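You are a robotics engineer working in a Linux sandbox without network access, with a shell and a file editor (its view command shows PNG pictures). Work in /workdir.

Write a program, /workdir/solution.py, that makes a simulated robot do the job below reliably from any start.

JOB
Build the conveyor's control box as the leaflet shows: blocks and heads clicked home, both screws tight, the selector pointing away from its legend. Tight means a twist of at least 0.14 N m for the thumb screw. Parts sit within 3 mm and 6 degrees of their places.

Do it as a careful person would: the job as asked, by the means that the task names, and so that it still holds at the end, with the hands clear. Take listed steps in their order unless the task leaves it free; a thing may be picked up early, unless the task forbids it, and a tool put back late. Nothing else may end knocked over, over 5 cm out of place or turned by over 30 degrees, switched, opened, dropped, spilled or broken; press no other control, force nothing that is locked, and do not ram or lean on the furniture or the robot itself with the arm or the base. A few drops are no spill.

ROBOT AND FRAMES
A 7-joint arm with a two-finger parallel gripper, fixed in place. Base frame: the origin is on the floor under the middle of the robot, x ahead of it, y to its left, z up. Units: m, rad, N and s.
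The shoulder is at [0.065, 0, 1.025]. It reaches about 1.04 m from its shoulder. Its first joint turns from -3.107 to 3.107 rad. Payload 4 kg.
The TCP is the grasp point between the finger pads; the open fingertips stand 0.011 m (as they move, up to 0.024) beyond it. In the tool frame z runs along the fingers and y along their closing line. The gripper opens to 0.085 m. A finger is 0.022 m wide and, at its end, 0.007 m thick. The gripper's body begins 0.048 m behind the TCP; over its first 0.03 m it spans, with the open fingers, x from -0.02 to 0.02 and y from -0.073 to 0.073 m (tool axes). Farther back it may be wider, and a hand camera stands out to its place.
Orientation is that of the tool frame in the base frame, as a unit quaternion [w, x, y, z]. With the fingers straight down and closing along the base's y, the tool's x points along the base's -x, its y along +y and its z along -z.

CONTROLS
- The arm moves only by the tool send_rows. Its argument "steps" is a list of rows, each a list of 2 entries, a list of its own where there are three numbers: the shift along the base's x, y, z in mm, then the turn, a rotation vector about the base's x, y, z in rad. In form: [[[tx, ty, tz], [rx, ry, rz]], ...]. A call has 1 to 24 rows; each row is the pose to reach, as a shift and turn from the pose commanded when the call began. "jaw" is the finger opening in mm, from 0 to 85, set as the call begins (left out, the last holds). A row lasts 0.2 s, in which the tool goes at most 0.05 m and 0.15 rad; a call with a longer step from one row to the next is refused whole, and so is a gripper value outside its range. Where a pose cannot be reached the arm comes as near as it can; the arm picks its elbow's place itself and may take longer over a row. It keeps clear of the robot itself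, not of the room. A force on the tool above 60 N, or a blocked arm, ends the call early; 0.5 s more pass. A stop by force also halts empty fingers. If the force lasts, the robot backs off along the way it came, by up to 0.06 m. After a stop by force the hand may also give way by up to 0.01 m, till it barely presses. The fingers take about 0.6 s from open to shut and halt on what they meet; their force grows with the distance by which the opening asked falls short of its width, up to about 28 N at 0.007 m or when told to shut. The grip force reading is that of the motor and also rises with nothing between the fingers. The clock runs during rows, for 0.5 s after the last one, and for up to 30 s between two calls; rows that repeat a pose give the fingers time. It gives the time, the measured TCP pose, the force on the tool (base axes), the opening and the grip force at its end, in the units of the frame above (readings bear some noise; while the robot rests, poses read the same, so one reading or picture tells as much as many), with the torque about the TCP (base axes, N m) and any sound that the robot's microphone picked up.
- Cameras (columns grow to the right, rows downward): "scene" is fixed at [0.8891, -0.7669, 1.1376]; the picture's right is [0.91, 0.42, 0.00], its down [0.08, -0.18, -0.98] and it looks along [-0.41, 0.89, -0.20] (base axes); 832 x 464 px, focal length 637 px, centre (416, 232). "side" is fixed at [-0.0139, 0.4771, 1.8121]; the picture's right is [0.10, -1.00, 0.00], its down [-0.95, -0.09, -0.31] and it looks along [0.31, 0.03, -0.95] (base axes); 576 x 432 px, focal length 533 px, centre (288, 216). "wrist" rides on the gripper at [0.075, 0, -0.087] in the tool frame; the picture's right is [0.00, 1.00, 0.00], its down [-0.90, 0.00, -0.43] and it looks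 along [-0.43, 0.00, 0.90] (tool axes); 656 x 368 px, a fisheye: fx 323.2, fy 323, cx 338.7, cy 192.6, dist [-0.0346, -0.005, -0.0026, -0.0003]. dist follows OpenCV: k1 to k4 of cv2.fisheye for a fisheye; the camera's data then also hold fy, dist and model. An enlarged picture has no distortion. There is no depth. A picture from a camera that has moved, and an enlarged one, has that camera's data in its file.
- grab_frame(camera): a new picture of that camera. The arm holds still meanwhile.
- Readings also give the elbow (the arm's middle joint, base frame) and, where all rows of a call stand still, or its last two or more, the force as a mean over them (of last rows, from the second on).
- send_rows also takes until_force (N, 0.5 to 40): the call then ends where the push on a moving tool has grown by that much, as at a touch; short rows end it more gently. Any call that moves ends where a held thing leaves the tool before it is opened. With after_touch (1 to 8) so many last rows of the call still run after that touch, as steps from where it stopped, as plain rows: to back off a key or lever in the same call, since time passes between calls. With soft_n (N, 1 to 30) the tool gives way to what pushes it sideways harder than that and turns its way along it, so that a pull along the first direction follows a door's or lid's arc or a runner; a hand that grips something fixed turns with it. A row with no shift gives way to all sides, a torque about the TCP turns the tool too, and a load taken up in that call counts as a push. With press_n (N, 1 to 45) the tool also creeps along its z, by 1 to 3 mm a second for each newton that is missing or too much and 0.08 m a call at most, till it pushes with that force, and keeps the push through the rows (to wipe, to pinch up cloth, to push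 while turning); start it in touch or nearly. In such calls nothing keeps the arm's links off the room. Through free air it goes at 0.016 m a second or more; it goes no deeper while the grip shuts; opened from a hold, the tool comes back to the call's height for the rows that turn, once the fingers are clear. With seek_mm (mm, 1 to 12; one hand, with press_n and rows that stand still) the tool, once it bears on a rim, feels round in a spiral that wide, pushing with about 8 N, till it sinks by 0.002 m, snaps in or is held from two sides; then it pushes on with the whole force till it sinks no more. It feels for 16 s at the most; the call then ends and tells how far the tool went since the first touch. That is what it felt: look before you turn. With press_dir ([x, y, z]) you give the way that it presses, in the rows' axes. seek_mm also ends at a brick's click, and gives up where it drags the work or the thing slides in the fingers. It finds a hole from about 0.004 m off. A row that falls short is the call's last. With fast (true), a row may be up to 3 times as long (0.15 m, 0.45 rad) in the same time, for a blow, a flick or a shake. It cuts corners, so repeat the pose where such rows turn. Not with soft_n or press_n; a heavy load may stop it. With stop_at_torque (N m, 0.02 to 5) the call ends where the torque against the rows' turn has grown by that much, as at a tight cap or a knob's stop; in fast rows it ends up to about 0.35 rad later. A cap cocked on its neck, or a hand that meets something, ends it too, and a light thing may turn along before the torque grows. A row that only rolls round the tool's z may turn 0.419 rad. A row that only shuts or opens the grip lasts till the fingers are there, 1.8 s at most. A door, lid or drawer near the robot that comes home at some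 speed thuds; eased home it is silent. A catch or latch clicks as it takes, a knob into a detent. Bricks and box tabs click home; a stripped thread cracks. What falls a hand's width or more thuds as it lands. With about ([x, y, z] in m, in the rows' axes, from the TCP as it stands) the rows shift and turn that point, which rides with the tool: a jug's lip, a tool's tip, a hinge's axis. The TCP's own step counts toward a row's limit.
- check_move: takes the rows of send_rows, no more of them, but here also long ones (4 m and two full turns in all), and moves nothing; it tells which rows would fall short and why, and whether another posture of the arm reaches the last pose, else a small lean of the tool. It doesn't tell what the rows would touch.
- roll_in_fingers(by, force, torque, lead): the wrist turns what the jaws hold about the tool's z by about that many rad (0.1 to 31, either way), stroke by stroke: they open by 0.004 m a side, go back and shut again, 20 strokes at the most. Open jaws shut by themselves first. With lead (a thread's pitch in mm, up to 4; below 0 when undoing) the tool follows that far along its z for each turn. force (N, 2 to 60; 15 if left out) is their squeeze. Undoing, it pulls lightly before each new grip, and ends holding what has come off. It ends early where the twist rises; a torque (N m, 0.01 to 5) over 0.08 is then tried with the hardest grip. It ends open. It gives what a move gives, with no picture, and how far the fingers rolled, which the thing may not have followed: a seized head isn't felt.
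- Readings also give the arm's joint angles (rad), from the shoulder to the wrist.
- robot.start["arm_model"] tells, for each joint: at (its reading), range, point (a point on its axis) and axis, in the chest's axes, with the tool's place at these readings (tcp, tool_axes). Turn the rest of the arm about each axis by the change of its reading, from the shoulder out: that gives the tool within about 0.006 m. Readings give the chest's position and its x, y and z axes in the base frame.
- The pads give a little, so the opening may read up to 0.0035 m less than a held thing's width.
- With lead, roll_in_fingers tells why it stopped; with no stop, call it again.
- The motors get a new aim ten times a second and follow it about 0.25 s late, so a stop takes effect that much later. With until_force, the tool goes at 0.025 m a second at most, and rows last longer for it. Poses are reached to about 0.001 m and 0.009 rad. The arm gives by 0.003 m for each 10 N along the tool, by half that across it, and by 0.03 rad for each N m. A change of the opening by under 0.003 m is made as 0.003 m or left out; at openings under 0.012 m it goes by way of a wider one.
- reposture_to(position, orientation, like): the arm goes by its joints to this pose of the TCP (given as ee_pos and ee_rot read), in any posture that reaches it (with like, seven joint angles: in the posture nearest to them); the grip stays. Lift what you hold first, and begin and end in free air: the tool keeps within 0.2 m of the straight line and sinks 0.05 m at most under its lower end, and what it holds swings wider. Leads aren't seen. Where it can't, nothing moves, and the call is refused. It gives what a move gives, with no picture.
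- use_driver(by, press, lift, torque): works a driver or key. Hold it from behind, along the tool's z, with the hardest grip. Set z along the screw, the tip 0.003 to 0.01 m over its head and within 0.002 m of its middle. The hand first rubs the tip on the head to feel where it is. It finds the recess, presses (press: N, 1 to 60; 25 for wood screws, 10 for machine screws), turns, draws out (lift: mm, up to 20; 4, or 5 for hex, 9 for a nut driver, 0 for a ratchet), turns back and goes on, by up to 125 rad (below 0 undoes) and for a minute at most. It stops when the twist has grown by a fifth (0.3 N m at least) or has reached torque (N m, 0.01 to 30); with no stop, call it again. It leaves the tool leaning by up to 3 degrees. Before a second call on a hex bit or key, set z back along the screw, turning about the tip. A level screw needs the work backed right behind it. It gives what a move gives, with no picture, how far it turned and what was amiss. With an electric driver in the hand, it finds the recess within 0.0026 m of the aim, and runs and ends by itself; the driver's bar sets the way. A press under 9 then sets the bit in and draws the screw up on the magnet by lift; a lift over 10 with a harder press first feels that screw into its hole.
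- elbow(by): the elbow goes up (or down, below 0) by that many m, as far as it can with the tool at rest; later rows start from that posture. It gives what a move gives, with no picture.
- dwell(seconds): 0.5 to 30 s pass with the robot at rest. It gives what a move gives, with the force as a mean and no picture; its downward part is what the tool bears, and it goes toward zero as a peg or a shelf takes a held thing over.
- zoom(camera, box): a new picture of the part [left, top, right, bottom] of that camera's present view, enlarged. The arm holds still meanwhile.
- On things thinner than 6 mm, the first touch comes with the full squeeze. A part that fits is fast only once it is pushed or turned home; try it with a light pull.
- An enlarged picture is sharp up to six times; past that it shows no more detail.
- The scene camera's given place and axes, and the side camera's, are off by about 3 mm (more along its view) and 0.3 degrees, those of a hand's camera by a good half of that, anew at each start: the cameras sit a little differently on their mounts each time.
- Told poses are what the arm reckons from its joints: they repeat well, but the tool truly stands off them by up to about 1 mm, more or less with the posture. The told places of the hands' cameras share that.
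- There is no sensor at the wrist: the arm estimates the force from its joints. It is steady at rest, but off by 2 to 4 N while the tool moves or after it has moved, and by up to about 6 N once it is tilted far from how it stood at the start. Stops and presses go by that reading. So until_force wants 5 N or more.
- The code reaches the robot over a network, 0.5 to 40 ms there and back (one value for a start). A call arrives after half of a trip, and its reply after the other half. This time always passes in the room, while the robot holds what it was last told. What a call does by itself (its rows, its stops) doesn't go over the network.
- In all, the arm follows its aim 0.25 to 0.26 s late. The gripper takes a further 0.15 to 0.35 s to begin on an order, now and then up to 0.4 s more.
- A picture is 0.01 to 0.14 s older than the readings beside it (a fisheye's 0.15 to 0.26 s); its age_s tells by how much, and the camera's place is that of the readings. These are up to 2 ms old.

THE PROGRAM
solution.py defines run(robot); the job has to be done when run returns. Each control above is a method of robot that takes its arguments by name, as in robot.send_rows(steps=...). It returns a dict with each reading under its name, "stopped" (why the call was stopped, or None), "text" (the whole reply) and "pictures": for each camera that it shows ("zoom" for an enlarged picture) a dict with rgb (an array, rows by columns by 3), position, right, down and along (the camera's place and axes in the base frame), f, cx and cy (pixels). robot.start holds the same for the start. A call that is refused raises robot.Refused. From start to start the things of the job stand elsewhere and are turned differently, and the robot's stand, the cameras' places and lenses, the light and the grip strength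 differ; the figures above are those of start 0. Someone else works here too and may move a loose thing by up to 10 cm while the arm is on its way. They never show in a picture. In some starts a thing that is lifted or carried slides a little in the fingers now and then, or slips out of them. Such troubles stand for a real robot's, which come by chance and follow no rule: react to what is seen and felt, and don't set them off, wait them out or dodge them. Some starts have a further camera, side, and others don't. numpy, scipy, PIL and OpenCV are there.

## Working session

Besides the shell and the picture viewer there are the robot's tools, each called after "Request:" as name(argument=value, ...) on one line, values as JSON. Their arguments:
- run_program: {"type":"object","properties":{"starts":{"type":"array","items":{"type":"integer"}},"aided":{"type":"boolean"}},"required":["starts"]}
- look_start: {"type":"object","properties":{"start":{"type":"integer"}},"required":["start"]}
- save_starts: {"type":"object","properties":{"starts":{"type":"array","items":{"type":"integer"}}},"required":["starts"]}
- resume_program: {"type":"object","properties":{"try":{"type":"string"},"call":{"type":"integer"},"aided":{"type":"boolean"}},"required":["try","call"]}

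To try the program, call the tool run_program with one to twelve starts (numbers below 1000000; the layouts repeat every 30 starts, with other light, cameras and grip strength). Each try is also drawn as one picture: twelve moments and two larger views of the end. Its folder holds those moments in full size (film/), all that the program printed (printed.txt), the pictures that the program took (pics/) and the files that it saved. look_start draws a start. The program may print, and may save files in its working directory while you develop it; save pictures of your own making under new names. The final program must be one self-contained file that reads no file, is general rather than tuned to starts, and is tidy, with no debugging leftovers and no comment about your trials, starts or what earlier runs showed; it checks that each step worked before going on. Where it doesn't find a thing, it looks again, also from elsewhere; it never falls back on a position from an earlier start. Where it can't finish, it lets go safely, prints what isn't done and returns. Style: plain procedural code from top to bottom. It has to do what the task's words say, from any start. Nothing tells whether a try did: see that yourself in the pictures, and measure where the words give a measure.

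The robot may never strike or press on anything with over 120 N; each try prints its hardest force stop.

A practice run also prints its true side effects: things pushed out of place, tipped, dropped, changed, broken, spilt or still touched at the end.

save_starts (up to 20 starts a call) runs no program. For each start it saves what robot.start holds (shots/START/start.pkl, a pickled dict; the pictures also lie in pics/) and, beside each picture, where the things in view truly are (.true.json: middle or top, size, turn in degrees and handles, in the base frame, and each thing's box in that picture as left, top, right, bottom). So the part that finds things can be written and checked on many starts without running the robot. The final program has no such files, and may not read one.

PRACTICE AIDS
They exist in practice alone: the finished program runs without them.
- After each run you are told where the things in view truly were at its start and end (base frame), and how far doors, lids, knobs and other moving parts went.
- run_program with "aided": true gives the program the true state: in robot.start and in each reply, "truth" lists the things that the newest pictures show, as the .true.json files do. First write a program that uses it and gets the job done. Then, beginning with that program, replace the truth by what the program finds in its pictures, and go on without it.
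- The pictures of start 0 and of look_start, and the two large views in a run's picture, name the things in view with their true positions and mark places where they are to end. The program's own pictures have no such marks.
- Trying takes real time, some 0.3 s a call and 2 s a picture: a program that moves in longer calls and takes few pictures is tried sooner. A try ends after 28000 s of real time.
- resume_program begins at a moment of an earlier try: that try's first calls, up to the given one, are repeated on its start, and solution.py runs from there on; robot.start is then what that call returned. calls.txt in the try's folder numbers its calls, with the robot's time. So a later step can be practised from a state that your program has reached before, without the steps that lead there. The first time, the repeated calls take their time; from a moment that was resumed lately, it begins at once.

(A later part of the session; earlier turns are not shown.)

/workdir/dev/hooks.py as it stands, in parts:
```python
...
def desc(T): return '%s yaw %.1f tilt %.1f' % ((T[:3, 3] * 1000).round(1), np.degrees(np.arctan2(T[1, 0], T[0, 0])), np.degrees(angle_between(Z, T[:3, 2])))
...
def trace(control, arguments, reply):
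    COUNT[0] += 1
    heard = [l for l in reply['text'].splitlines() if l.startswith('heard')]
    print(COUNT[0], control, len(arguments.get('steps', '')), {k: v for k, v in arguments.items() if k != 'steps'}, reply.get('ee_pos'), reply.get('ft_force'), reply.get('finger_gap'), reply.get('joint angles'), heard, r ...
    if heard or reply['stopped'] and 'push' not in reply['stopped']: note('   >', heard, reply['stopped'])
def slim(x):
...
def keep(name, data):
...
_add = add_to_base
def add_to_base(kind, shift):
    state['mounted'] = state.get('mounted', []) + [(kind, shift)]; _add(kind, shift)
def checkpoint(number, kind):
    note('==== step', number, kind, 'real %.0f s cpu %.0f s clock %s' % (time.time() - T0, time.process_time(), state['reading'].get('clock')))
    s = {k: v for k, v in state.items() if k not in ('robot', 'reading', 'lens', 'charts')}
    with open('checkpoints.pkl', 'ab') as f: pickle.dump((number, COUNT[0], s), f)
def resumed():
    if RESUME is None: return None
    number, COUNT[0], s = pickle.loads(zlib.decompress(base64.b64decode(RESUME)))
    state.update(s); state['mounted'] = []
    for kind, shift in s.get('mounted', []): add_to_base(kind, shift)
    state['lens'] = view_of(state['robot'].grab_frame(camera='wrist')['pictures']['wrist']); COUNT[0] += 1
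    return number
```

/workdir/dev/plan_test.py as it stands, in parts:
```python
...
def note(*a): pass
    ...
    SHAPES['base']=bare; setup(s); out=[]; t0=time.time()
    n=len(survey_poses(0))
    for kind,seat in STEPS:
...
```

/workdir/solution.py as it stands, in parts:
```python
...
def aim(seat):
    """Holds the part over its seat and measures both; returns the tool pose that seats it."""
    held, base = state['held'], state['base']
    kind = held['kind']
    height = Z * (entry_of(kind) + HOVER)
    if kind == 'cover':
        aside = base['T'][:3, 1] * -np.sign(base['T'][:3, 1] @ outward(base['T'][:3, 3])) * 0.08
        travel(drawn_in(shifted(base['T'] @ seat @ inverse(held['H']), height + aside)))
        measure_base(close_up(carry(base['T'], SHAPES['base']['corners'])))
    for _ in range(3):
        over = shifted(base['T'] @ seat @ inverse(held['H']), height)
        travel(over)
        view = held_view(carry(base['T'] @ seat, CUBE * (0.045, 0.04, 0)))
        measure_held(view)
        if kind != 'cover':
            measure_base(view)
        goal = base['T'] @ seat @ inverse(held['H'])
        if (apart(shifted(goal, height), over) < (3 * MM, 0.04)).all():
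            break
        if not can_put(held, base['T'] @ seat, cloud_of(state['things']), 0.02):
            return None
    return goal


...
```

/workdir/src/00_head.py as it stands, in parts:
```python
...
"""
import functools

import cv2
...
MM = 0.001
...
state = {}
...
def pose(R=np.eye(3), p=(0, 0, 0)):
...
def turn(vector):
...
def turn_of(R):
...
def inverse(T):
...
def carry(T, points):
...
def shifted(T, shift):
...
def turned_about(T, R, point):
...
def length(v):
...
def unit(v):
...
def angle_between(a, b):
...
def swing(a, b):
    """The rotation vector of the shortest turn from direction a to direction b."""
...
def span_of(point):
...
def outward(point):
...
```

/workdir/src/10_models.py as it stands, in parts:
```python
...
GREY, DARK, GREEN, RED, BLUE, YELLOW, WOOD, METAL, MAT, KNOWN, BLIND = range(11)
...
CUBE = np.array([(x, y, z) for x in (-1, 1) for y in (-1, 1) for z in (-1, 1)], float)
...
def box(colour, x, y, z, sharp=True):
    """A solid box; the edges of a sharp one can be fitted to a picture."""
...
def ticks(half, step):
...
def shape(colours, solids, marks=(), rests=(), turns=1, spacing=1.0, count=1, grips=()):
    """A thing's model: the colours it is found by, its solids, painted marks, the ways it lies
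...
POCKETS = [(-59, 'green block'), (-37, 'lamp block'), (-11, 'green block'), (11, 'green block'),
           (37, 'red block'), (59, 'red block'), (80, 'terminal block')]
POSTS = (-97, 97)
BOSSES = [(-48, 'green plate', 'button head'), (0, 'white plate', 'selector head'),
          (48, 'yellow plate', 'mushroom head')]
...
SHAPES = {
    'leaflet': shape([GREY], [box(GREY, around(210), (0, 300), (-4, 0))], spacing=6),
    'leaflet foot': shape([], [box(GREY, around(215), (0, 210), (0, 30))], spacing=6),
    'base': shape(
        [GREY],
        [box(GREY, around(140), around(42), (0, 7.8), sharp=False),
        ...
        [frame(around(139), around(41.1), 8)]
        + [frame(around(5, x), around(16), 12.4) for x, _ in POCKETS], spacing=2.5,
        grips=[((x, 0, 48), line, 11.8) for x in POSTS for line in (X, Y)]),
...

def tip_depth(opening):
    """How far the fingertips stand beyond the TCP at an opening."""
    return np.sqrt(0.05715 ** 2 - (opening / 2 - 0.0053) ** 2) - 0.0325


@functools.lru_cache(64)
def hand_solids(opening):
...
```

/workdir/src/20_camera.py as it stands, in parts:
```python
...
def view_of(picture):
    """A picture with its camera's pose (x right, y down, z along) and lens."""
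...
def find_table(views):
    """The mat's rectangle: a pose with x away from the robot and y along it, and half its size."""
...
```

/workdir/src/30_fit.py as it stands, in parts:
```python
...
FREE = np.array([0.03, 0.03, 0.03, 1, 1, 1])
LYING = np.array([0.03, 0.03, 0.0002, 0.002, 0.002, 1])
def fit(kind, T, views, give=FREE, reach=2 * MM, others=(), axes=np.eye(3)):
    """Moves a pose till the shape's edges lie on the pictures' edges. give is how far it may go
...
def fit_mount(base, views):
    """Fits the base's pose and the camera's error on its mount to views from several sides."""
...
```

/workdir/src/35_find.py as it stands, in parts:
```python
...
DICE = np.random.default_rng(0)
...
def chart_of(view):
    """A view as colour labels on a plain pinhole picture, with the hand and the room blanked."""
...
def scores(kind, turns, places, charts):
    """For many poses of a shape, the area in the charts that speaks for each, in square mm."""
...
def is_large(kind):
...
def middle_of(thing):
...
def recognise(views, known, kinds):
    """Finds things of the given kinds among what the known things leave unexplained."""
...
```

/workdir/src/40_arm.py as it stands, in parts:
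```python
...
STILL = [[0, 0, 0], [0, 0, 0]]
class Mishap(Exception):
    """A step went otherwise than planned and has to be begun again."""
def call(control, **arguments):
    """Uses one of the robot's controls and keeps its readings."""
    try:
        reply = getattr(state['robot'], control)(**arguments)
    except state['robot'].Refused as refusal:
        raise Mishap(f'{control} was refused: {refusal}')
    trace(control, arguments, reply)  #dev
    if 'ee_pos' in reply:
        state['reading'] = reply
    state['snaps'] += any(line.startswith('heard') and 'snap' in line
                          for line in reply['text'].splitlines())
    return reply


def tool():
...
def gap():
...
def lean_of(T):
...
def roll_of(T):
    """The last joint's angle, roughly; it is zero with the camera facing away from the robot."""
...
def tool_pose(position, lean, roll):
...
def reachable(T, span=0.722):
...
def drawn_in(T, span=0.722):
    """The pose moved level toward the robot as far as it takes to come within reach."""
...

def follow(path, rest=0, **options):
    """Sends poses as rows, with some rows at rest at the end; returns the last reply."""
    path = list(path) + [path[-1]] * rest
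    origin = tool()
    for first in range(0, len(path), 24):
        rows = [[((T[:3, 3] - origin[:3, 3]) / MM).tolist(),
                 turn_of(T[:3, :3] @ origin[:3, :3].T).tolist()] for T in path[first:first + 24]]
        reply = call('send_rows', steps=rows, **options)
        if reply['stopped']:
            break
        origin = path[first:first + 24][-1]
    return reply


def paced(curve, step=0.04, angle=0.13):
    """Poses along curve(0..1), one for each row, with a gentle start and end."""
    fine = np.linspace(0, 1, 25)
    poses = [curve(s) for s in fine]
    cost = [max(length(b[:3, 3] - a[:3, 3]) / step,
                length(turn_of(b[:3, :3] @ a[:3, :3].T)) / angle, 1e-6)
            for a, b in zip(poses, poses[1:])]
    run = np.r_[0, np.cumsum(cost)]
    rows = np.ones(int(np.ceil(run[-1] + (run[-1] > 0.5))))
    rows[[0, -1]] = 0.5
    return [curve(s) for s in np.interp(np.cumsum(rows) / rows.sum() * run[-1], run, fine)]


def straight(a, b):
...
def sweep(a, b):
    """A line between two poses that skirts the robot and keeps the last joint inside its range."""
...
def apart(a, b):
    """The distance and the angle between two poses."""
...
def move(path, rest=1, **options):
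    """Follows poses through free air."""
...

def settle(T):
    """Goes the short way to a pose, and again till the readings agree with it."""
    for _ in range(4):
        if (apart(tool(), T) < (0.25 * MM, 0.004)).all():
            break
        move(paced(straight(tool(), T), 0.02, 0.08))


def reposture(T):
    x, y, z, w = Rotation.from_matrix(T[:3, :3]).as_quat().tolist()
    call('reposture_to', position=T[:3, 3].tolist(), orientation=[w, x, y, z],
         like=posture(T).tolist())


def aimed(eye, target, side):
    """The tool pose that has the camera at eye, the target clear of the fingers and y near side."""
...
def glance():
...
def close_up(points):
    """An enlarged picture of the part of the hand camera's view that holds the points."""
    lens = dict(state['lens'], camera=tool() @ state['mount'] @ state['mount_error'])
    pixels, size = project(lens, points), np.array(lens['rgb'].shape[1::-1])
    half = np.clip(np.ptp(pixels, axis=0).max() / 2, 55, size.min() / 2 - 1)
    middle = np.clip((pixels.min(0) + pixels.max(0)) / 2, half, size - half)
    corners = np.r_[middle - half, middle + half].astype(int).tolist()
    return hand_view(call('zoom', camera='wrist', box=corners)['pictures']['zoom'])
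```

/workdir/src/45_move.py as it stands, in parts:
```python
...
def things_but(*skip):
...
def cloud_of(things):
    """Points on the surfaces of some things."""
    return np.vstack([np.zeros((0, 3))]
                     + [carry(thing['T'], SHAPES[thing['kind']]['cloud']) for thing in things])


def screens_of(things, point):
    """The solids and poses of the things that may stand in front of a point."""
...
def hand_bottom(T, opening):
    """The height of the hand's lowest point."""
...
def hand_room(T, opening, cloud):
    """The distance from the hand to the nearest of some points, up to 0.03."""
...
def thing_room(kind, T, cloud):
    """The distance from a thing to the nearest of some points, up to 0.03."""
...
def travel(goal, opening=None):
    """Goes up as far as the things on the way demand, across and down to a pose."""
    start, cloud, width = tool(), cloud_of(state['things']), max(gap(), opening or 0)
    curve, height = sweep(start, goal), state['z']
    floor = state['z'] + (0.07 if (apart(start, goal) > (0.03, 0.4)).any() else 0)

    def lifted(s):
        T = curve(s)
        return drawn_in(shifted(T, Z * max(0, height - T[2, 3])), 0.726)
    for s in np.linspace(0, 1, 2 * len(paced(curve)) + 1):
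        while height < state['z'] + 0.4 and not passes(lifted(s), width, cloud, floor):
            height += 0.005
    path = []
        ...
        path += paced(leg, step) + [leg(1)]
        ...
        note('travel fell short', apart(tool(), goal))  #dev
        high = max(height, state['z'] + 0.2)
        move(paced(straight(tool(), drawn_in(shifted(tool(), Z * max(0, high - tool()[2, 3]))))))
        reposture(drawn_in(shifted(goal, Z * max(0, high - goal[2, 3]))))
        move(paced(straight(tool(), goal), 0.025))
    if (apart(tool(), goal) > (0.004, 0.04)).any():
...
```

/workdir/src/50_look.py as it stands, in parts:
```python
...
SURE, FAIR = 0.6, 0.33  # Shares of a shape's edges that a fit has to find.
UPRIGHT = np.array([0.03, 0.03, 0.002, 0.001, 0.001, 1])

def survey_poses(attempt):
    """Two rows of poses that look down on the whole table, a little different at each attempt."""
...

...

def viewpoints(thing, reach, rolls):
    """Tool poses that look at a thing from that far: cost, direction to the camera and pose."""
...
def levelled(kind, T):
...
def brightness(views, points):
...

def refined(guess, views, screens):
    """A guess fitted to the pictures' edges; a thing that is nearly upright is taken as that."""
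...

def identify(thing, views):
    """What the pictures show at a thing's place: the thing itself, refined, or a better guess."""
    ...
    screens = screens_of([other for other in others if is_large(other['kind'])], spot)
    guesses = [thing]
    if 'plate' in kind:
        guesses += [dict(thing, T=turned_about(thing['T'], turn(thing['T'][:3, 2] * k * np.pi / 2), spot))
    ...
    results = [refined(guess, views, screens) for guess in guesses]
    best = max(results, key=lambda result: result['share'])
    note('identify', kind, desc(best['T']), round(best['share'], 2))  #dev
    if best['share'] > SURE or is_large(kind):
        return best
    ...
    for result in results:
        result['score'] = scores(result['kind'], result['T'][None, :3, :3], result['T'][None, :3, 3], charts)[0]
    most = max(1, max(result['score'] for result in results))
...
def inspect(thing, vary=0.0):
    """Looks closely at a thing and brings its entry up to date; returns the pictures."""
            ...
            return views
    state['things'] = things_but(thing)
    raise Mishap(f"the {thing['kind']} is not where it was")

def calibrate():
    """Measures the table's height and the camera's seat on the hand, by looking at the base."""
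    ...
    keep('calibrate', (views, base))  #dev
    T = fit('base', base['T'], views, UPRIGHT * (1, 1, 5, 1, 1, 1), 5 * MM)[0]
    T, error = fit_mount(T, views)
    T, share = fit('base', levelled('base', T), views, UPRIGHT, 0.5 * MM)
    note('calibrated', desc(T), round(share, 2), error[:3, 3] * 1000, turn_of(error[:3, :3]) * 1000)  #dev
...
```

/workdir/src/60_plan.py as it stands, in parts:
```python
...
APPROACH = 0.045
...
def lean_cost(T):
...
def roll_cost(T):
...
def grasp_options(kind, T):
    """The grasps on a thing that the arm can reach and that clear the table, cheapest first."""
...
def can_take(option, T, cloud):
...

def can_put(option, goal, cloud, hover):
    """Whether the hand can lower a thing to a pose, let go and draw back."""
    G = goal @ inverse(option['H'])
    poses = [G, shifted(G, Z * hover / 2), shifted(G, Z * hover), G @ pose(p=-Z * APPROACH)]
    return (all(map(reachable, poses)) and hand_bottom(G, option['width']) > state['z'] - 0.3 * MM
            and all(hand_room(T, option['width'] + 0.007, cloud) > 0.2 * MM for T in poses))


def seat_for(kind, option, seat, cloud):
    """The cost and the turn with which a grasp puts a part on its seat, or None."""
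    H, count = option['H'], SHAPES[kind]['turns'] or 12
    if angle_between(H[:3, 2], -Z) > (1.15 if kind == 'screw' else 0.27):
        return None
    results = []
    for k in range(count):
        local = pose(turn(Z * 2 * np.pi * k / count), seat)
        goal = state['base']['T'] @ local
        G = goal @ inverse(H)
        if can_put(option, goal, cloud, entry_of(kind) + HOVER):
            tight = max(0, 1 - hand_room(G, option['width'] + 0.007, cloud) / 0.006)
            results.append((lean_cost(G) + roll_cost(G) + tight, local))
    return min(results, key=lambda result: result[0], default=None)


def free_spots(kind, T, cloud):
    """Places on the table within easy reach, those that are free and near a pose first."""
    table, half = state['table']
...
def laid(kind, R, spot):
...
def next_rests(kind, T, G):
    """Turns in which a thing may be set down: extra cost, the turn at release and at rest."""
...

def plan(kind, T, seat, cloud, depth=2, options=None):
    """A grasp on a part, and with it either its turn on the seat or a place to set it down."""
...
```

```bash
cd /workdir && python3 - <<'EOF'
def sub(p,old,new,n=1):
    s=open(p).read(); assert s.count(old)>=1,(p,old); open(p,'w').write(s.replace(old,new))
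def between(p,a,b,new):
    s=open(p).read(); i=s.index(a); j=s.index(b,i) if b else len(s); open(p,'w').write(s[:i]+new+s[j:])
p='src/10_models.py'
between(p,'def add_to_base','def tip_depth','''def add_to_base(kind, shift):
    """Makes a mounted part one with the base. The edges to fit are those of the base and its
    blocks at first, and the cover's once that is on."""
    base, part = SHAPES['base'], SHAPES[kind]
    solids = base['solids'] + [dict(s, middle=s['middle'] + shift, corners=s['corners'] + shift)
                               for s in part['solids']]
    lines, grips = base['lines'], base['grips']
    if kind.endswith('block'):
        lines = lines + [line + shift for line in part['lines']]
    if kind == 'cover':
        lines = [line + shift for line in part['lines']]
        grips = [(shift + at + X * x, line, width)
                 for at, line, width in part['grips'] for x in (-0.07, 0, 0.07)]
    whole = shape([GREY], [dict(s, lines=[], sharp=False) for s in solids], lines, spacing=2)
    SHAPES['base'] = dict(whole, grips=grips)


''')
sub(p,"for x, _ in POCKETS], spacing=2.5,","for x, _ in POCKETS], spacing=2,")

p='src/40_arm.py'
sub(p,"        state['reading'] = reply\n","        state.update(reading=reply, aim=None)\n")
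between(p,'def follow(','def paced(','''def follow(path, rest=0, **options):
    """Sends poses as rows, with some rows at rest at the end; returns the last reply. The rows
    count from between the last aim and the measured pose, which takes out half of its error."""
    path = list(path) + [path[-1]] * rest
    origin = tool() if state['aim'] is None else straight(state['aim'], tool())(0.5)
    for first in range(0, len(path), 24):
        rows = [[((T[:3, 3] - origin[:3, 3]) / MM).tolist(),
                 turn_of(T[:3, :3] @ origin[:3, :3].T).tolist()] for T in path[first:first + 24]]
        reply = call('send_rows', steps=rows, **options)
        if reply['stopped']:
            return reply
        origin = path[first:first + 24][-1]
    if (apart(origin, tool()) < (2 * MM, 0.02)).all():
        state['aim'] = origin
    return reply


''')
between(p,'def settle(','def reposture(','''def settle(T, tolerance=0.45 * MM):
    """Goes the short way to a pose, and again till the readings agree with it."""
    for _ in range(4):
        if (apart(tool(), T) < (tolerance, 0.008)).all():
            break
        move(paced(straight(tool(), T), 0.02, 0.08))
        note('      settle', apart(tool(), T) * 1000) if 0 else 0  #dev


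def rise(height):
    """Goes straight up, as far as the arm reaches, till the TCP is that high over the table."""
    top = drawn_in(shifted(tool(), Z * max(0, state['z'] + height - tool()[2, 3])))
    follow(paced(straight(tool(), top), 0.025), 1)


''')
sub(p,"np.ptp(pixels, axis=0).max() / 2, 55,","np.ptp(pixels, axis=0).max() / 2, 60,")

p='src/45_move.py'
sub(p,'''    """Points on the surfaces of some things."""
    return np.vstack([np.zeros((0, 3))]
                     + [carry(thing['T'], SHAPES[thing['kind']]['cloud']) for thing in things])''',
'''    """Points on the surfaces of some things, but for those that are likely mere reflections."""
    return np.vstack([np.zeros((0, 3))] + [carry(thing['T'], SHAPES[thing['kind']]['cloud'])
                                           for thing in things if not thing.get('doubtful')])''')
between(p,"        high = max(height, state['z'] + 0.2)","        move(paced(straight(tool(), goal), 0.025))","""        rise(max(height - state['z'], 0.22))
        reposture(drawn_in(shifted(goal, Z * max(0, tool()[2, 3] - goal[2, 3]))))
""")

p='src/50_look.py'
between(p,'def survey_poses','def viewpoints','''def survey_poses(vary):
    """Two rows of poses that look down on the whole table, shifted at random by up to so much."""
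    table, half = state['table']
    poses = []
    for depth, count, side in ((0.03, 5, 1), (0.33, 6, -1)):
        for y in np.linspace(-side, side, count) * (half[1] - 0.13):
            eye = carry(table, DICE.uniform(-vary, vary, 3) + (depth - half[0], y, 0.4))
            eyes = [eye + outward(eye) * shift for shift in sorted(np.arange(-0.4, 0.4, 0.01), key=abs)]
            poses += islice(filter(reachable, (aimed(e, e - Z, table[:3, 0]) for e in eyes)), 1)
    return min(poses, poses[::-1], key=lambda order: apart(order[0], tool())[0])


def flipped(T):
    return T @ pose(turn(Z * np.pi))


def survey():
    """Looks over the whole table and lists anew all that lies on it."""
    views, first = [], not state['things']
    poses = survey_poses(0 if first else 0.05)
    if first:
        rise(poses[0][2, 3] - state['z'])
        reposture(poses[0])
    for T in poses:
        travel(T, 0.085)
        views.append(glance())
    if first:
        state['table'] = find_table(views)
    keep('survey', views)  #dev
    things = recognise(views, [], [kind for kind in SHAPES if state['left'].get(kind, 1)])
    for thing in things:
        better = sum(other['kind'] == thing['kind'] and other['score'] > thing['score'] for other in things)
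        thing['doubtful'] = thing['score'] < 300 and better >= state['left'].get(thing['kind'], 1)
    note('survey', [(t['kind'], desc(t['T']), int(t['score'])) for t in things])  #dev
    base = next((thing for thing in things if thing['kind'] == 'base'), state['base'])
    if not base:
        raise Mishap('the base is not to be seen')
    if state['base'] and base['T'][:3, 0] @ state['base']['T'][:3, 0] < 0:
        base['T'] = flipped(base['T'])
    state.update(base=base, things=[base] + [thing for thing in things if thing is not base])


''')
between(p,'def refined(','def identify(','''def colour_score(kind, T, charts):
    return scores(kind, T[None, :3, :3], T[None, :3, 3], charts)[0]


def facing(kind, T, views):
    """A pose or the same turned end for end, whichever suits the colours in the pictures."""
    charts = [chart_of(view) for view in views]
    note('facing', kind, [int(colour_score(kind, one, charts)) for one in (T, flipped(T))])  #dev
    return max(T, flipped(T), key=lambda one: colour_score(kind, one, charts))


def refined(guess, views, screens):
    """A guess fitted to the pictures' edges; a thing that is nearly upright is taken as that."""
    kind = guess['kind']
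    T, share = fit(kind, guess['T'], views, FREE * (1, 1, 1, 0.1, 0.1, 1), 3 * MM, screens)
    if angle_between(T[:3, 2], Z) < (0.015 if is_large(kind) else 0.09):
        level, level_share = fit(kind, levelled(kind, T), views, UPRIGHT, MM, screens)
        if level_share > share - 0.03:
            T, share = level, level_share
    if kind == 'selector head':
        line = np.outer(np.linspace(5, 13, 9), Y * MM) + Z * 41.7 * MM
        if brightness(views, carry(flipped(T), line)) > brightness(views, carry(T, line)):
            T, share = fit(kind, flipped(T), views, FREE / 30, MM, screens)
    return dict(guess, T=T, share=share, doubtful=False)


def variants(thing):
    """Poses that a thing's rough pose may be mistaken for."""
    kind, T = thing['kind'], thing['T']
    if is_large(kind):
        return [T @ pose(p=X * shift * MM) for shift in (0, -5, 5, -11, 11)]
    count = 4 if kind.endswith('plate') else 6 if kind == 'selector head' else 1
    step = np.pi / 2 if count == 4 else np.pi / 6
    return [turned_about(T, turn(T[:3, 2] * k * step), middle_of(thing)) for k in range(count)]


''')
between(p,"    guesses = [thing]\n","    best = max(results","    results = [refined(dict(thing, T=T), views, screens) for T in variants(thing)]\n")
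sub(p,"""    if best['share'] > SURE or is_large(kind):""","""    if kind == 'cover':
        best['T'] = facing(kind, best['T'], views)
    if best['share'] > SURE or is_large(kind):""")
sub(p,"scores(result['kind'], result['T'][None, :3, :3], result['T'][None, :3, 3], charts)[0]","colour_score(result['kind'], result['T'], charts)")
sub(p,"""    state['things'] = things_but(thing)
    raise Mishap(f"the {thing['kind']} is not where it was")""","""    if thing is not state['base']:
        state['things'] = things_but(thing)
    raise Mishap(f"the {thing['kind']} is not where it was")""")
between(p,"    T = fit('base', base['T'], views, UPRIGHT * (1, 1, 5","    T, share = fit('base', levelled","""    fits = [fit('base', T, views, UPRIGHT * (1, 1, 5, 1, 1, 1), 5 * MM) for T in variants(base)[:3]]
    T, error = fit_mount(facing('base', max(fits, key=lambda result: result[1])[0], views), views)
""")

p='src/60_plan.py'
between(p,'def can_put(','def free_spots(','''def can_put(option, goal, cloud, hover):
    """Whether the hand can lower a thing to a pose, let go and draw back."""
    G = shifted(goal @ inverse(option['H']), Z * 0.8 * MM)
    poses = [G, shifted(G, Z * hover / 2), shifted(G, Z * hover), G @ pose(p=-Z * APPROACH)]
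    return (all(map(reachable, poses)) and hand_bottom(G, option['width']) > state['z']
            and all(hand_room(T, option['width'] + 0.008, cloud) > 0.7 * MM for T in poses))


def seat_for(kind, option, seat, cloud):
    """The cost and the pose in the base's frame with which a grasp seats a part, or None."""
    count, best, choices = SHAPES[kind]['turns'] or 12, None, []
    for k in range(count):
        local = pose(turn(Z * 2 * np.pi * k / count), seat)
        G = state['base']['T'] @ local @ inverse(option['H'])
        choices.append((lean_cost(G) + roll_cost(G), local, G))
    for cost, local, G in sorted(choices, key=lambda choice: choice[0]):
        if best and cost > best[0] - 0.05:
            break
        cost += max(0, 1 - hand_room(G, option['width'] + 0.008, cloud) / 0.005)
        if (not best or cost < best[0]) and can_put(option, state['base']['T'] @ local, cloud,
                                                    entry_of(kind) + HOVER):
            best = cost, local
    return best


''')
between(p,'def plan(',None,'''def near(cloud, T):
    return cloud[length(cloud - T[:3, 3]) < 0.45]


def direct_ways(kind, T, seat, cloud, options):
    """Grasps that take a part and put it on its seat, each with the part's pose there."""
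    at_part = np.vstack([near(cloud, T), carry(T, SHAPES[kind]['cloud'])])
    at_base = near(cloud, state['base']['T'])
    for option in options:
        if (angle_between(option['H'][:3, 2], -Z) < (1.15 if kind == 'screw' else 0.27)
                and can_take(option, T, at_part)):
            found = seat_for(kind, option, seat, at_base)
            if found:
                yield dict(option, cost=option['cost'] + found[0], seat=found[1])


def ways_by_table(kind, T, cloud, options):
    """Grasps that take a part and set it down, each with its pose at release and at rest."""
    at_part = np.vstack([near(cloud, T), carry(T, SHAPES[kind]['cloud'])])
    choices, spots = [], free_spots(kind, T, cloud)
    for option in options:
        for extra, R, rest in next_rests(kind, T, T @ inverse(option['H'])):
            G = laid(kind, R, spots[0]) @ inverse(option['H'])
            if hand_bottom(G, option['width']) > state['z'] - 0.8 * MM:
                choices.append((option['cost'] + extra + lean_cost(G), option, R, rest))
    for _, option, R, rest in sorted(choices, key=lambda choice: choice[0]):
        if not can_take(option, T, at_part):
            continue
        goals = []
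        for (rank, spot), yaw in product(enumerate(spots), ticks(np.pi, np.pi / 6) + np.pi / 12):
            goal = laid(kind, turn(Z * yaw) @ R, spot)
            G = goal @ inverse(option['H'])
            if reachable(G, 0.7):
                cost = rank / len(spots) + roll_cost(G) + 0.05 * abs(yaw) - G[:3, 2] @ outward(spot)
                goals.append((cost, goal, laid(kind, turn(Z * yaw) @ rest, spot)))
        for _, goal, after in sorted(goals, key=lambda goal: goal[0]):
            if thing_room(kind, goal, cloud) > 0.015 and can_put(option, goal, cloud, 0.02):
                yield dict(option, place=goal, after=after)


def plan(kind, T, seat, cloud, depth=2):
    """A grasp on a part, with either its pose on the seat or a place that leads on to that."""
    options = grasp_options(kind, T)
    ways = list(islice(direct_ways(kind, T, seat, cloud, options), 1 if depth < 2 else 8))
    if ways or depth == 0:
        return min(ways, key=lambda way: way['cost'], default=None)
    for way in islice(ways_by_table(kind, T, cloud, options), 3 * depth):
        if plan(kind, way['after'], seat, cloud, depth - 1):
            return way
        ways.append(way)
    return ways[0] if ways and depth == 2 else None
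''')
sub('src/00_head.py',"import functools\n","from functools import lru_cache\nfrom itertools import islice, product\n")
sub('src/10_models.py',"@functools.lru_cache","@lru_cache")
EOF
cat > src/70_work.py <<'EOF'


# ---------------------------------------------------------------- picking and setting down

def set_jaw(opening):
    call('send_rows', steps=[STILL] * 2, jaw=opening / MM)


def holding():
    return state['held'] and -4.5 * MM < gap() - state['held']['width'] < 3 * MM


def check_grip():
    if not holding():
        raise Mishap(f"the {state['held']['kind']} is not in the fingers")


def grip(thing, way, views):
    """Shuts the fingers on a thing with the planned grasp, after a last look at it."""
    kind, H = thing['kind'], way['H']
    travel(thing['T'] @ inverse(H) @ pose(p=-Z * APPROACH), way['opening'])
    screens = screens_of([other for other in things_but(thing) if is_large(other['kind'])], middle_of(thing))
    view = close_up(middle_of(thing) + CUBE * 0.8 * SHAPES[kind]['radius'])
    T, share = fit(kind, thing['T'], [view], LYING * (1, 1, 0.2, 0.2, 0.2, 1), 1.5 * MM, screens)
    note('before grip', (T - thing['T'])[:3, 3] * 1000, round(share, 2))  #dev
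    if share < 0.45 * thing['share'] or (apart(T, thing['T']) > (2.5 * MM, 0.1)).any():
        raise Mishap(f'the {kind} has been moved')
    level = angle_between(thing['T'][:3, 2], Z) < 0.01
    T = fit(kind, thing['T'], views + [view], UPRIGHT if level else FREE / 20, MM, screens)[0]
    G = T @ inverse(H)
    settle(G @ pose(p=-Z * 0.03), MM)
    move(paced(straight(tool(), G), 0.01), until_force=10)
    settle(G)
    if kind.endswith('plate'):
        set_jaw(way['width'] + 0.005)
        if not follow([shifted(G, -Z * depth * MM) for depth in range(1, 6)], until_force=5)['stopped']:
            settle(shifted(G, -Z * 0.7 * MM))
        elif level and abs(T[2, 3] - state['z']) < 2.5 * MM:
            note('table touch', (hand_bottom(tool(), gap()) - np.array([T[2, 3], state['z']])) * 1000, state['reading']['ft_force'])  #dev
            T = shifted(T, Z * np.clip(hand_bottom(tool(), gap()) - T[2, 3], -2 * MM, MM))
    set_jaw(0)
    taken = inverse(tool()) @ T
    taken = turned_about(taken, turn(swing(taken[:3, :3] @ H[1, :3], Y)), taken[:3, 3])
    taken[1, 3] = H[1, 3]
    state['held'] = dict(way, kind=kind, H=taken, clear=True)
    state['things'] = things_but(thing) if kind != 'base' else state['things']
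    note('gripped', round(gap() * 1000, 1), state['reading']['grasp_force'], state['reading']['ft_force'], (tool() - G)[:3, 3] * 1000)  #dev
    check_grip()


def lift(height):
    move(paced(straight(tool(), drawn_in(shifted(tool(), Z * height), 0.726)), 0.01))


def held_view(*points):
    """An enlarged picture of the held part and of some further points."""
    held = state['held']
    check_grip()
    corners = carry(tool() @ held['H'], SHAPES[held['kind']]['corners'] * 1.3)
    view = close_up(np.vstack((corners,) + points))
    keep('held', (view, held, state['base']))  #dev
    return view


def measure_held(view):
    """Sees whether the held part has slid down or tipped in the fingers, and how far."""
    held, hand = state['held'], view['tool']
    kind, T = held['kind'], hand @ held['H']
    down, results = unit(hand[:3, :3].T @ -Z * (1, 0, 1)), []
    axes = hand[:3, :3] @ np.stack([np.cross(Y, down), Y, down], 1)
    pivot = carry(hand, Z * (tip_depth(held['width']) - 0.006))
    for drop, tip in product((0, 4, 8, 12), (0, -1, 1)):
        guess = turned_about(T, turn(hand[:3, 1] * tip * 0.004 / SHAPES[kind]['radius']), pivot)
        give = np.array([0.8 * MM if results else 0.04 * MM, 0.02 * MM, 0.01, 0.0005, 0.3, 0.0005])
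        results.append(fit(kind, shifted(guess, axes[:, 2] * drop * MM), [view], give, 1.5 * MM, axes=axes))
        if results[0][1] > SURE:
            break
    seen, share = max(results, key=lambda result: result[1] + 0.06 * (result is results[0]))
    moved = length(carry(seen, SHAPES[kind]['corners']) - carry(T, SHAPES[kind]['corners'])).max()
    H = inverse(hand) @ seen  #dev
    note('in hand', (H - held['H'])[:3, 3] * 1000, np.degrees(turn_of(H[:3, :3] @ held['H'][:3, :3].T))[1].round(1), round(share, 2), round(results[0][1], 2), 'moved %.1f' % (moved * 1000))  #dev
    if share > 0.2 and moved > 1.5 * MM:
        held['H'] = inverse(hand) @ seen


def measure_base(view):
    """Brings the base's pose up to date from one picture."""
    base, held = state['base'], state['held']
    screens = [(SHAPES[held['kind']]['solids'], view['tool'] @ held['H'])] if held else []
    give = np.array([0.5 * MM, 0.5 * MM, 0.02 * MM, 0.0001, 0.0001, 0.01])
    T, share = max((fit('base', base['T'], [view], give, reach * MM, screens) for reach in (1.2, 4)),
                   key=lambda result: result[1])
    note('base', (inverse(base['T']) @ T)[:2, 3] * 1000, np.degrees(turn_of(T[:3, :3] @ base['T'][:3, :3].T))[2].round(2), round(share, 2))  #dev
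    if share < 0.35:
        raise Mishap('the base has been moved')
    base['T'] = T


def let_go():
    """Takes the load off, opens the fingers and draws them back; returns the thing let go."""
    load = call('send_rows', steps=[STILL] * 2)['ft_force'][2]
    if load > 4:
        follow([shifted(tool(), Z * (min(load, 30) - 2) * 0.33 * MM)], 1)
    thing = dict(kind=state['held']['kind'], T=tool() @ state['held']['H'], score=np.inf)
    set_jaw(min(0.085, gap() + 0.008))
    state['held'] = None
    follow(paced(straight(tool(), drawn_in(tool() @ pose(p=-Z * APPROACH), 0.726)), 0.012), 1)
    return thing


def lower(goal, start):
    """Goes down to a pose from a height above it, and a little farther, till something touches;
    returns how far above the pose that is."""
    settle(shifted(goal, Z * start))
    follow([shifted(goal, Z * height) for height in np.arange(start - 2 * MM, -5 * MM, -2 * MM)],
           until_force=6)
    note('touch', (tool() - goal)[:3, 3] * 1000, state['reading']['ft_force'])  #dev
    check_grip()
    return tool()[2, 3] - goal[2, 3]


def set_down(place):
    """Sets the held part on the table."""
    held = state['held']
    travel(shifted(place @ inverse(held['H']), Z * 0.02))
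    measure_held(held_view())
    G = place @ inverse(held['H'])
    G = shifted(G, Z * max(0, state['z'] - hand_bottom(G, held['width'])))
    lower(G, 6 * MM)
    thing = let_go()
    if angle_between(thing['T'][:3, 2], Z) < 0.3:
        thing['T'] = laid(thing['kind'], levelled(thing['kind'], thing['T'])[:3, :3], middle_of(thing))
    state['things'].append(thing)


def put_aside():
    """Sets the held part down wherever there is room for it."""
    held = state['held']
    way = next(ways_by_table(held['kind'], tool() @ held['H'], cloud_of(state['things']), [held]), None)
    if not way:
        raise Mishap(f"there is no place for the {held['kind']}")
    set_down(way['place'])


def bring_base_near():
    """Slides the base toward the robot if the hand cannot stand upright over both posts."""
    def overreach(T):
        return span_of(carry(T, np.outer(POSTS, X) * MM)).max() - 0.7
    base = state['base']
    for _ in range(3):
        if overreach(base['T']) < 0:
            return
        views, cloud = inspect(base), cloud_of(things_but(base))
        T, origin = base['T'], base['T'][:3, 3]
        goals = [(shift + 0.05 * abs(yaw), shifted(turned_about(T, turn(Z * yaw), origin), -outward(origin) * shift))
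                 for shift in np.arange(0, 0.2, 0.004) for yaw in np.linspace(-0.35, 0.35, 15)]
        goal = min((goal for goal in goals if overreach(goal[1]) < -0.006),
                   key=lambda goal: goal[0] + 5 * max(0, 0.005 - thing_room('base', goal[1], cloud)))[1]
        whole = cloud_of(state['things'])
        way = next((option for option in grasp_options('base', T)
                    if can_take(option, T, whole) and can_put(option, goal, cloud, 0)), None)
        if not way:
            break
        grip(base, way, views)
        follow(paced(straight(tool(), goal @ inverse(state['held']['H'])), 0.004, 0.03), 1)
        base['T'] = levelled('base', let_go()['T'])
        inspect(base)
    raise Mishap('the base is out of reach')


# ---------------------------------------------------------------- mounting

HOVER = 0.012
PITCH = 0.8 * MM
SCREW_TRAVEL = 5 * MM


def entry_of(kind):
    """How far above its seat a part first meets the box."""
    return dict(block=5, cover=50, screw=8, plate=4.3, head=13)[kind.split()[-1]] * MM


def snaps_home(kind):
    return kind.endswith(('block', 'head'))


def aim(seat):
    """Holds the part over its seat and measures both. Returns the tool pose that seats it, or
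    None if the part has slid so that the hand no longer fits there."""
    held, base = state['held'], state['base']
    height = Z * (entry_of(held['kind']) + HOVER)
    if held['kind'] == 'cover':
        aside = base['T'][:3, 1] * -np.sign(base['T'][:3, 1] @ outward(base['T'][:3, 3])) * 0.08
        travel(drawn_in(shifted(base['T'] @ seat @ inverse(held['H']), height + aside)))
        measure_base(close_up(carry(base['T'], SHAPES['base']['corners'])))
    for _ in range(3):
        over = shifted(base['T'] @ seat @ inverse(held['H']), height)
        travel(over)
        view = held_view(carry(base['T'] @ seat, CUBE * (0.055, 0.05, 0)))
        measure_held(view)
        if held['kind'] != 'cover':
            measure_base(view)
        goal = base['T'] @ seat @ inverse(held['H'])
        if (apart(shifted(goal, height), over) < (3 * MM, 0.04)).all():
            break
        if not can_put(held, base['T'] @ seat, cloud_of(state['things']), 0.02):
            return None
    return goal


def push_home(goal):
    """Lowers the held part on its seat and presses it; returns whether it seems to be home."""
    kind, snaps = state['held']['kind'], state['snaps']

    def home():
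        return state['snaps'] > snaps if snaps_home(kind) else tool()[2, 3] - goal[2, 3] < 2.6 * MM
    lower(goal, entry_of(kind) + 3 * MM)
    for seek in ({}, {'seek_mm': 2}):
        if not home():
            check_grip()
            reply = call('send_rows', steps=[STILL] * 8, press_dir=[0, 0, -1], press_n=24 if snaps_home(kind) else 8, **seek)
            note('pressed', seek, (tool() - goal)[:3, 3] * 1000, reply['ft_force'], state['snaps'] - snaps)  #dev
    return home()


def is_seated(thing, seat):
    """Whether a part that merely rests on its seat lies there."""
    T, turns = inverse(state['base']['T']) @ thing['T'], SHAPES[thing['kind']]['turns']
    note('seated?', desc(shifted(T, -seat)))  #dev
    return (not snaps_home(thing['kind']) and (np.abs(T[:3, 3] - seat) < (2 * MM, 2 * MM, 1.8 * MM)).all()
            and angle_between(T[:3, 2], Z) < 0.002 / SHAPES[thing['kind']]['radius']
            and (not turns or angle_between(T[:3, 0], X) < 0.07))


def seen_at(kind, seat):
    """A part that should be on its seat, as one picture from where the hand stands shows it."""
    base = state['base']
    view = close_up(carry(base['T'], seat + CUBE * (0.055, 0.05, 0)))
    keep('seat', (view, kind, seat, base))  #dev
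    measure_base(view)
    give = np.array([0.1 * MM, 0.1 * MM, 0.01, 0.02, 0.02, 0.1])
    T, share = max((fit(kind, base['T'] @ pose(p=seat + Z * up * MM), [view], give, 1.5 * MM,
                        [(SHAPES['base']['solids'], base['T'])]) for up in (0, 3, 6)),
                   key=lambda result: result[1])
    note('seen at', desc(shifted(inverse(base['T']) @ T, -seat)), round(share, 2))  #dev
    return dict(kind=kind, T=T, share=share, score=np.inf)


def mount(seat):
    """Puts the held part on its seat and lets go; returns whether it is known to be there."""
    kind = state['held']['kind']
    for _ in range(3):
        goal = aim(seat)
        if goal is None:
            break
        if push_home(goal):
            thing = let_go()
            if snaps_home(kind):
                return True
            state['things'].append(thing)
            if kind != 'cover':
                thing.update(seen_at(kind, seat[:3, 3]))
                if thing['share'] > FAIR and is_seated(thing, seat[:3, 3]):
                    state['things'] = things_but(thing)
                    return True
            return False
        lift(entry_of(kind) + HOVER)
    put_aside()
    return False


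def tighten(seat):
    """Turns a thumb screw down, stroke by stroke, till it takes the twist that is asked."""
    base, stroke = state['base'], 3.0
    lead = PITCH * stroke / (2 * np.pi)

    def at_head(roll):
        height = 17 * MM + tip_depth(0.018) - state['sunk']
        return tool_pose(carry(base['T'], seat) + Z * height, np.zeros(3), roll)

    def go_to_head(roll):
        travel(shifted(at_head(roll), Z * 0.035), 0.03)
        measure_base(close_up(carry(base['T'], seat + CUBE * (0.06, 0.05, 0))))
        settle(shifted(at_head(roll), Z * 0.02), MM)
        move(paced(straight(tool(), at_head(roll)), 0.01), until_force=10)
    if state['sunk'] < SCREW_TRAVEL - 1.8 * lead:
        go_to_head(stroke / 2)
        while state['sunk'] < SCREW_TRAVEL - 1.8 * lead - 0.2 * MM:
            move(paced(sweep(tool(), at_head(stroke / 2)), angle=0.149) if 0 else [tool()]) if 0 else 0  #dev
            back = stroke / 2 - roll_of(tool())
            call('send_rows', steps=[[[0, 0, 0], [0, 0, s * back]] for s in np.linspace(0, 1, 11)], jaw=30)
            settle(at_head(stroke / 2), 0.7 * MM)
            rows = [[[0, 0, -s * lead / MM], [0, 0, -s * stroke]] for s in np.linspace(0, 1, 13)]
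            call('send_rows', steps=rows, jaw=0, stop_at_torque=0.45)
            note('stroke', round(gap() * 1000, 1), (tool() - at_head(0))[:3, 3] * 1000, state['reading']['stopped'])  #dev
            if abs(gap() - 0.0185) > 3 * MM:
                raise Mishap('the screw is not in the fingers')
            state['sunk'] += lead
        set_jaw(0.03)
        lift(0.03)
    for _ in range(6):
        go_to_head(0)
        settle(at_head(0))
        reply = call('roll_in_fingers', by=9, lead=PITCH / MM, torque=0.18, force=28)
        note('rolled', [line for line in reply['text'].splitlines() if 'rolled' in line], reply['stopped'])  #dev
        set_jaw(0.03)
        lift(APPROACH)
        screw = seen_at('screw', seat - Z * SCREW_TRAVEL)
        proud = (inverse(base['T']) @ screw['T'])[2, 3] - seat[2] + SCREW_TRAVEL
        if 'rose to the torque' in (reply['stopped'] or '') and proud < 2.5 * MM:
            return
    raise Mishap('the screw does not get tight')
EOF
cat > src/80_run.py <<'EOF'


# ---------------------------------------------------------------- the job

STEPS = ([(kind, (x, 0, 12.5)) for x, kind in POCKETS] + [('cover', (0, 0, 12.1))]
         + [('screw', (x, 0, 58)) for x in POSTS]
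         + [(plate, (x, 0, 66)) for x, plate, _ in BOSSES]
         + [(head, (x, 0, 57)) for x, _, head in BOSSES])


def candidates(kind, alike):
    """The listed things of a kind, the surest first, and if asked those that look like it."""
    def suits(thing):
        return thing['kind'] == kind or alike and not (
            is_large(kind) or is_large(thing['kind']) or 'share' in thing
            or set(SHAPES[kind]['colours']).isdisjoint(SHAPES[thing['kind']]['colours']))
    return sorted(filter(suits, state['things']), key=lambda thing: (thing['kind'] != kind, -thing['score']))


def locate_base():
    """Looks at the base where it was, and for it if it is no longer there."""
    try:
        inspect(state['base'])
    except Mishap:
        survey()
        inspect(state['base'])


def find(kind, vary):
    """A part of this kind, looked at closely, and its pictures."""
    for attempt in range(3):
        if attempt:
            survey()
            inspect(state['base'])
        for thing in candidates(kind, attempt > 0):
            try:
                views = inspect(thing, vary)
            except Mishap as mishap:
                note('find:', mishap)  #dev
                continue
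            if thing['kind'] == kind:
                return thing, views
    raise Mishap(f'no {kind} is to be seen')


def fetch_and_mount(kind, seat, vary):
    """Brings a part to its seat, setting it down on the way if it needs another grasp."""
    bring_base_near()
    for _ in range(6):
        thing, views = find(kind, vary)
        if is_seated(thing, seat):
            state['things'] = things_but(thing)
            return
        way = plan(kind, thing['T'], seat, cloud_of(things_but(thing)))
        if not way:
            raise Mishap(f'the {kind} cannot be grasped')
        note('plan', round(way['cost'], 2), 'width %.0f/%.0f' % (way['width'] * 1000, way['opening'] * 1000), 'lean', length(lean_of(thing['T'] @ inverse(way['H']))).round(2), 'roll', roll_of(thing['T'] @ inverse(way['H'])).round(2), 'place' in way and desc(way['place']))  #dev
        grip(thing, way, views)
        lift(0.02)
        if 'place' in way:
            set_down(way['place'])
        elif mount(way['seat']):
            return
    raise Mishap(f'the {kind} does not go on its seat')


def free_hand():
    """Sets down what the hand still holds, lists what it has lost, and takes it up."""
    if holding() and state['held']['kind'] != 'base':
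        try:
            put_aside()
        except Mishap:
            if holding():
                follow(paced(straight(tool(), shifted(tool(), -Z * 0.2)), 0.005), until_force=6)
    if state['held']:
        lost, thing = not holding(), let_go()
        if lost:
            thing['T'] = laid(thing['kind'], thing['T'][:3, :3], middle_of(thing))
        if thing['kind'] != 'base':
            state['things'].append(thing)
    set_jaw(max(gap(), 0.03))
    rise(0.2)


def persist(step, *arguments):
    """Does a step, again after each mishap; returns whether it got done."""
    snaps = state['snaps']
    for attempt in range(7):
        try:
            if attempt:
                free_hand()
                if state['z known']:
                    locate_base()
            step(*arguments, 0.5 * min(attempt, 2))
            return True
        except Mishap as mishap:
            note('MISHAP', mishap)  #dev
            if state['snaps'] > snaps:
                if state['held']:
                    let_go()
                return True
    return False


def get_ready(vary):
    survey()
    calibrate()
    state['z known'] = True


def run(robot):
    starts = {name: view_of(picture) for name, picture in robot.start['pictures'].items()}
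    state.update(robot=robot, reading=robot.start, aim=None, z=0.74, mount_error=np.eye(4), snaps=0,
                 held=None, base=None, things=[], lens=starts['wrist'],
                 left={kind: SHAPES[kind]['count'] for kind, _ in STEPS})
    state['z known'] = False
    state['mount'] = inverse(tool()) @ starts['wrist']['told']
    done = resumed()  #dev
    if done is None:  #dev
        state['table'] = find_table([starts['scene'], starts['wrist']])
        persist(get_ready)
    for number, (kind, seat) in enumerate(STEPS):
        if done and number < done: continue  #dev
        checkpoint(number, kind)  #dev
        seat = np.array(seat) * MM
        worked = persist(fetch_and_mount, kind, seat)
        if worked and kind == 'screw':
            state['sunk'] = 0
            worked = persist(lambda vary: tighten(seat))
            seat = seat - Z * SCREW_TRAVEL
        if not worked:
            print('Not done:', ', '.join(kind for kind, _ in STEPS[number:]))
            break
        add_to_base(kind, seat)
        state['left'][kind] -= 1
        if kind == 'cover':
            persist(lambda vary: inspect(state['base']))
    free_hand()
    checkpoint(len(STEPS), 'end')  #dev
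EOF
sed -i '/if 0 else \[tool()\]/d; /settle., apart(tool(), T) \* 1000) if 0/d' src/70_work.py src/40_arm.py
sed -i "s/if heard or reply\['stopped'\] and 'push' not in reply\['stopped'\]: note('   >', heard, reply\['stopped'\])/if [h for h in heard if h != 'heard: snap'] or reply['stopped'] and 'as much as' not in reply['stopped']: note('   >', heard, (reply['stopped'] or '')[:90])/" dev/hooks.py
sed -i 's/len(survey_poses(0))/len(survey_poses(0.0))/' dev/plan_test.py
python3 dev/build.py; python3 dev/plan_test.py 0 1 2 3 4 & python3 dev/plan_test.py 25 26 9 23; wait
```

```text
0 11 [0.361 0.615] 21s white plate r0.84 lean34 c2.8 P 1s; selector head r0.43 lean0 c0.5  4s
25 11 [0.378 0.61 ] 37s terminal block r0.81 lean20 c0.6 P 1s; cover r0.78 lean14 c0.3 P 1s; screw r0.55 lean9 c0.5  6s; screw r0.44 lean4 c0.3  5s; green plate r0.67 lean0 c0.3 P 2s; button head r0.51 lean9 c0.9  7s; selector head r0.58 lean4 c1.2  4s
1 11 [0.36  0.605] 23s lamp block r0.81 lean20 c1.1 P 1s; screw r0.32 lean0 c0.2  3s; selector head r0.49 lean0 c0.5  3s
26 11 [0.371 0.605] 23s screw r0.64 lean65 c4.0 P 5s; button head r0.44 lean0 c0.4  3s
2 11 [0.355 0.625] 22s selector head r0.34 lean0 c0.6  3s
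9 11 [0.357 0.608] 19s terminal block r0.83 lean34 c1.8 P 1s
3 11 [0.357 0.58 ] 19s yellow plate r0.83 lean27 c3.0 P 1s; button head r0.42 lean0 c0.5  4s
23 11 [0.345 0.61 ] 24s screw r0.42 lean0 c0.2  4s; screw r0.38 lean0 c0.2  4s; button head r0.42 lean0 c0.4  4s; selector head r0.48 lean0 c0.5  3s
4 11 [0.35 0.59] 22s screw r0.45 lean0 c0.2  4s; screw r0.54 lean0 c0.2  4s; white plate r0.86 lean34 c3.4 P 1s; yellow plate r0.84 lean27 c3.0 P 1s; button head r0.49 lean0 c0.4  3s
```

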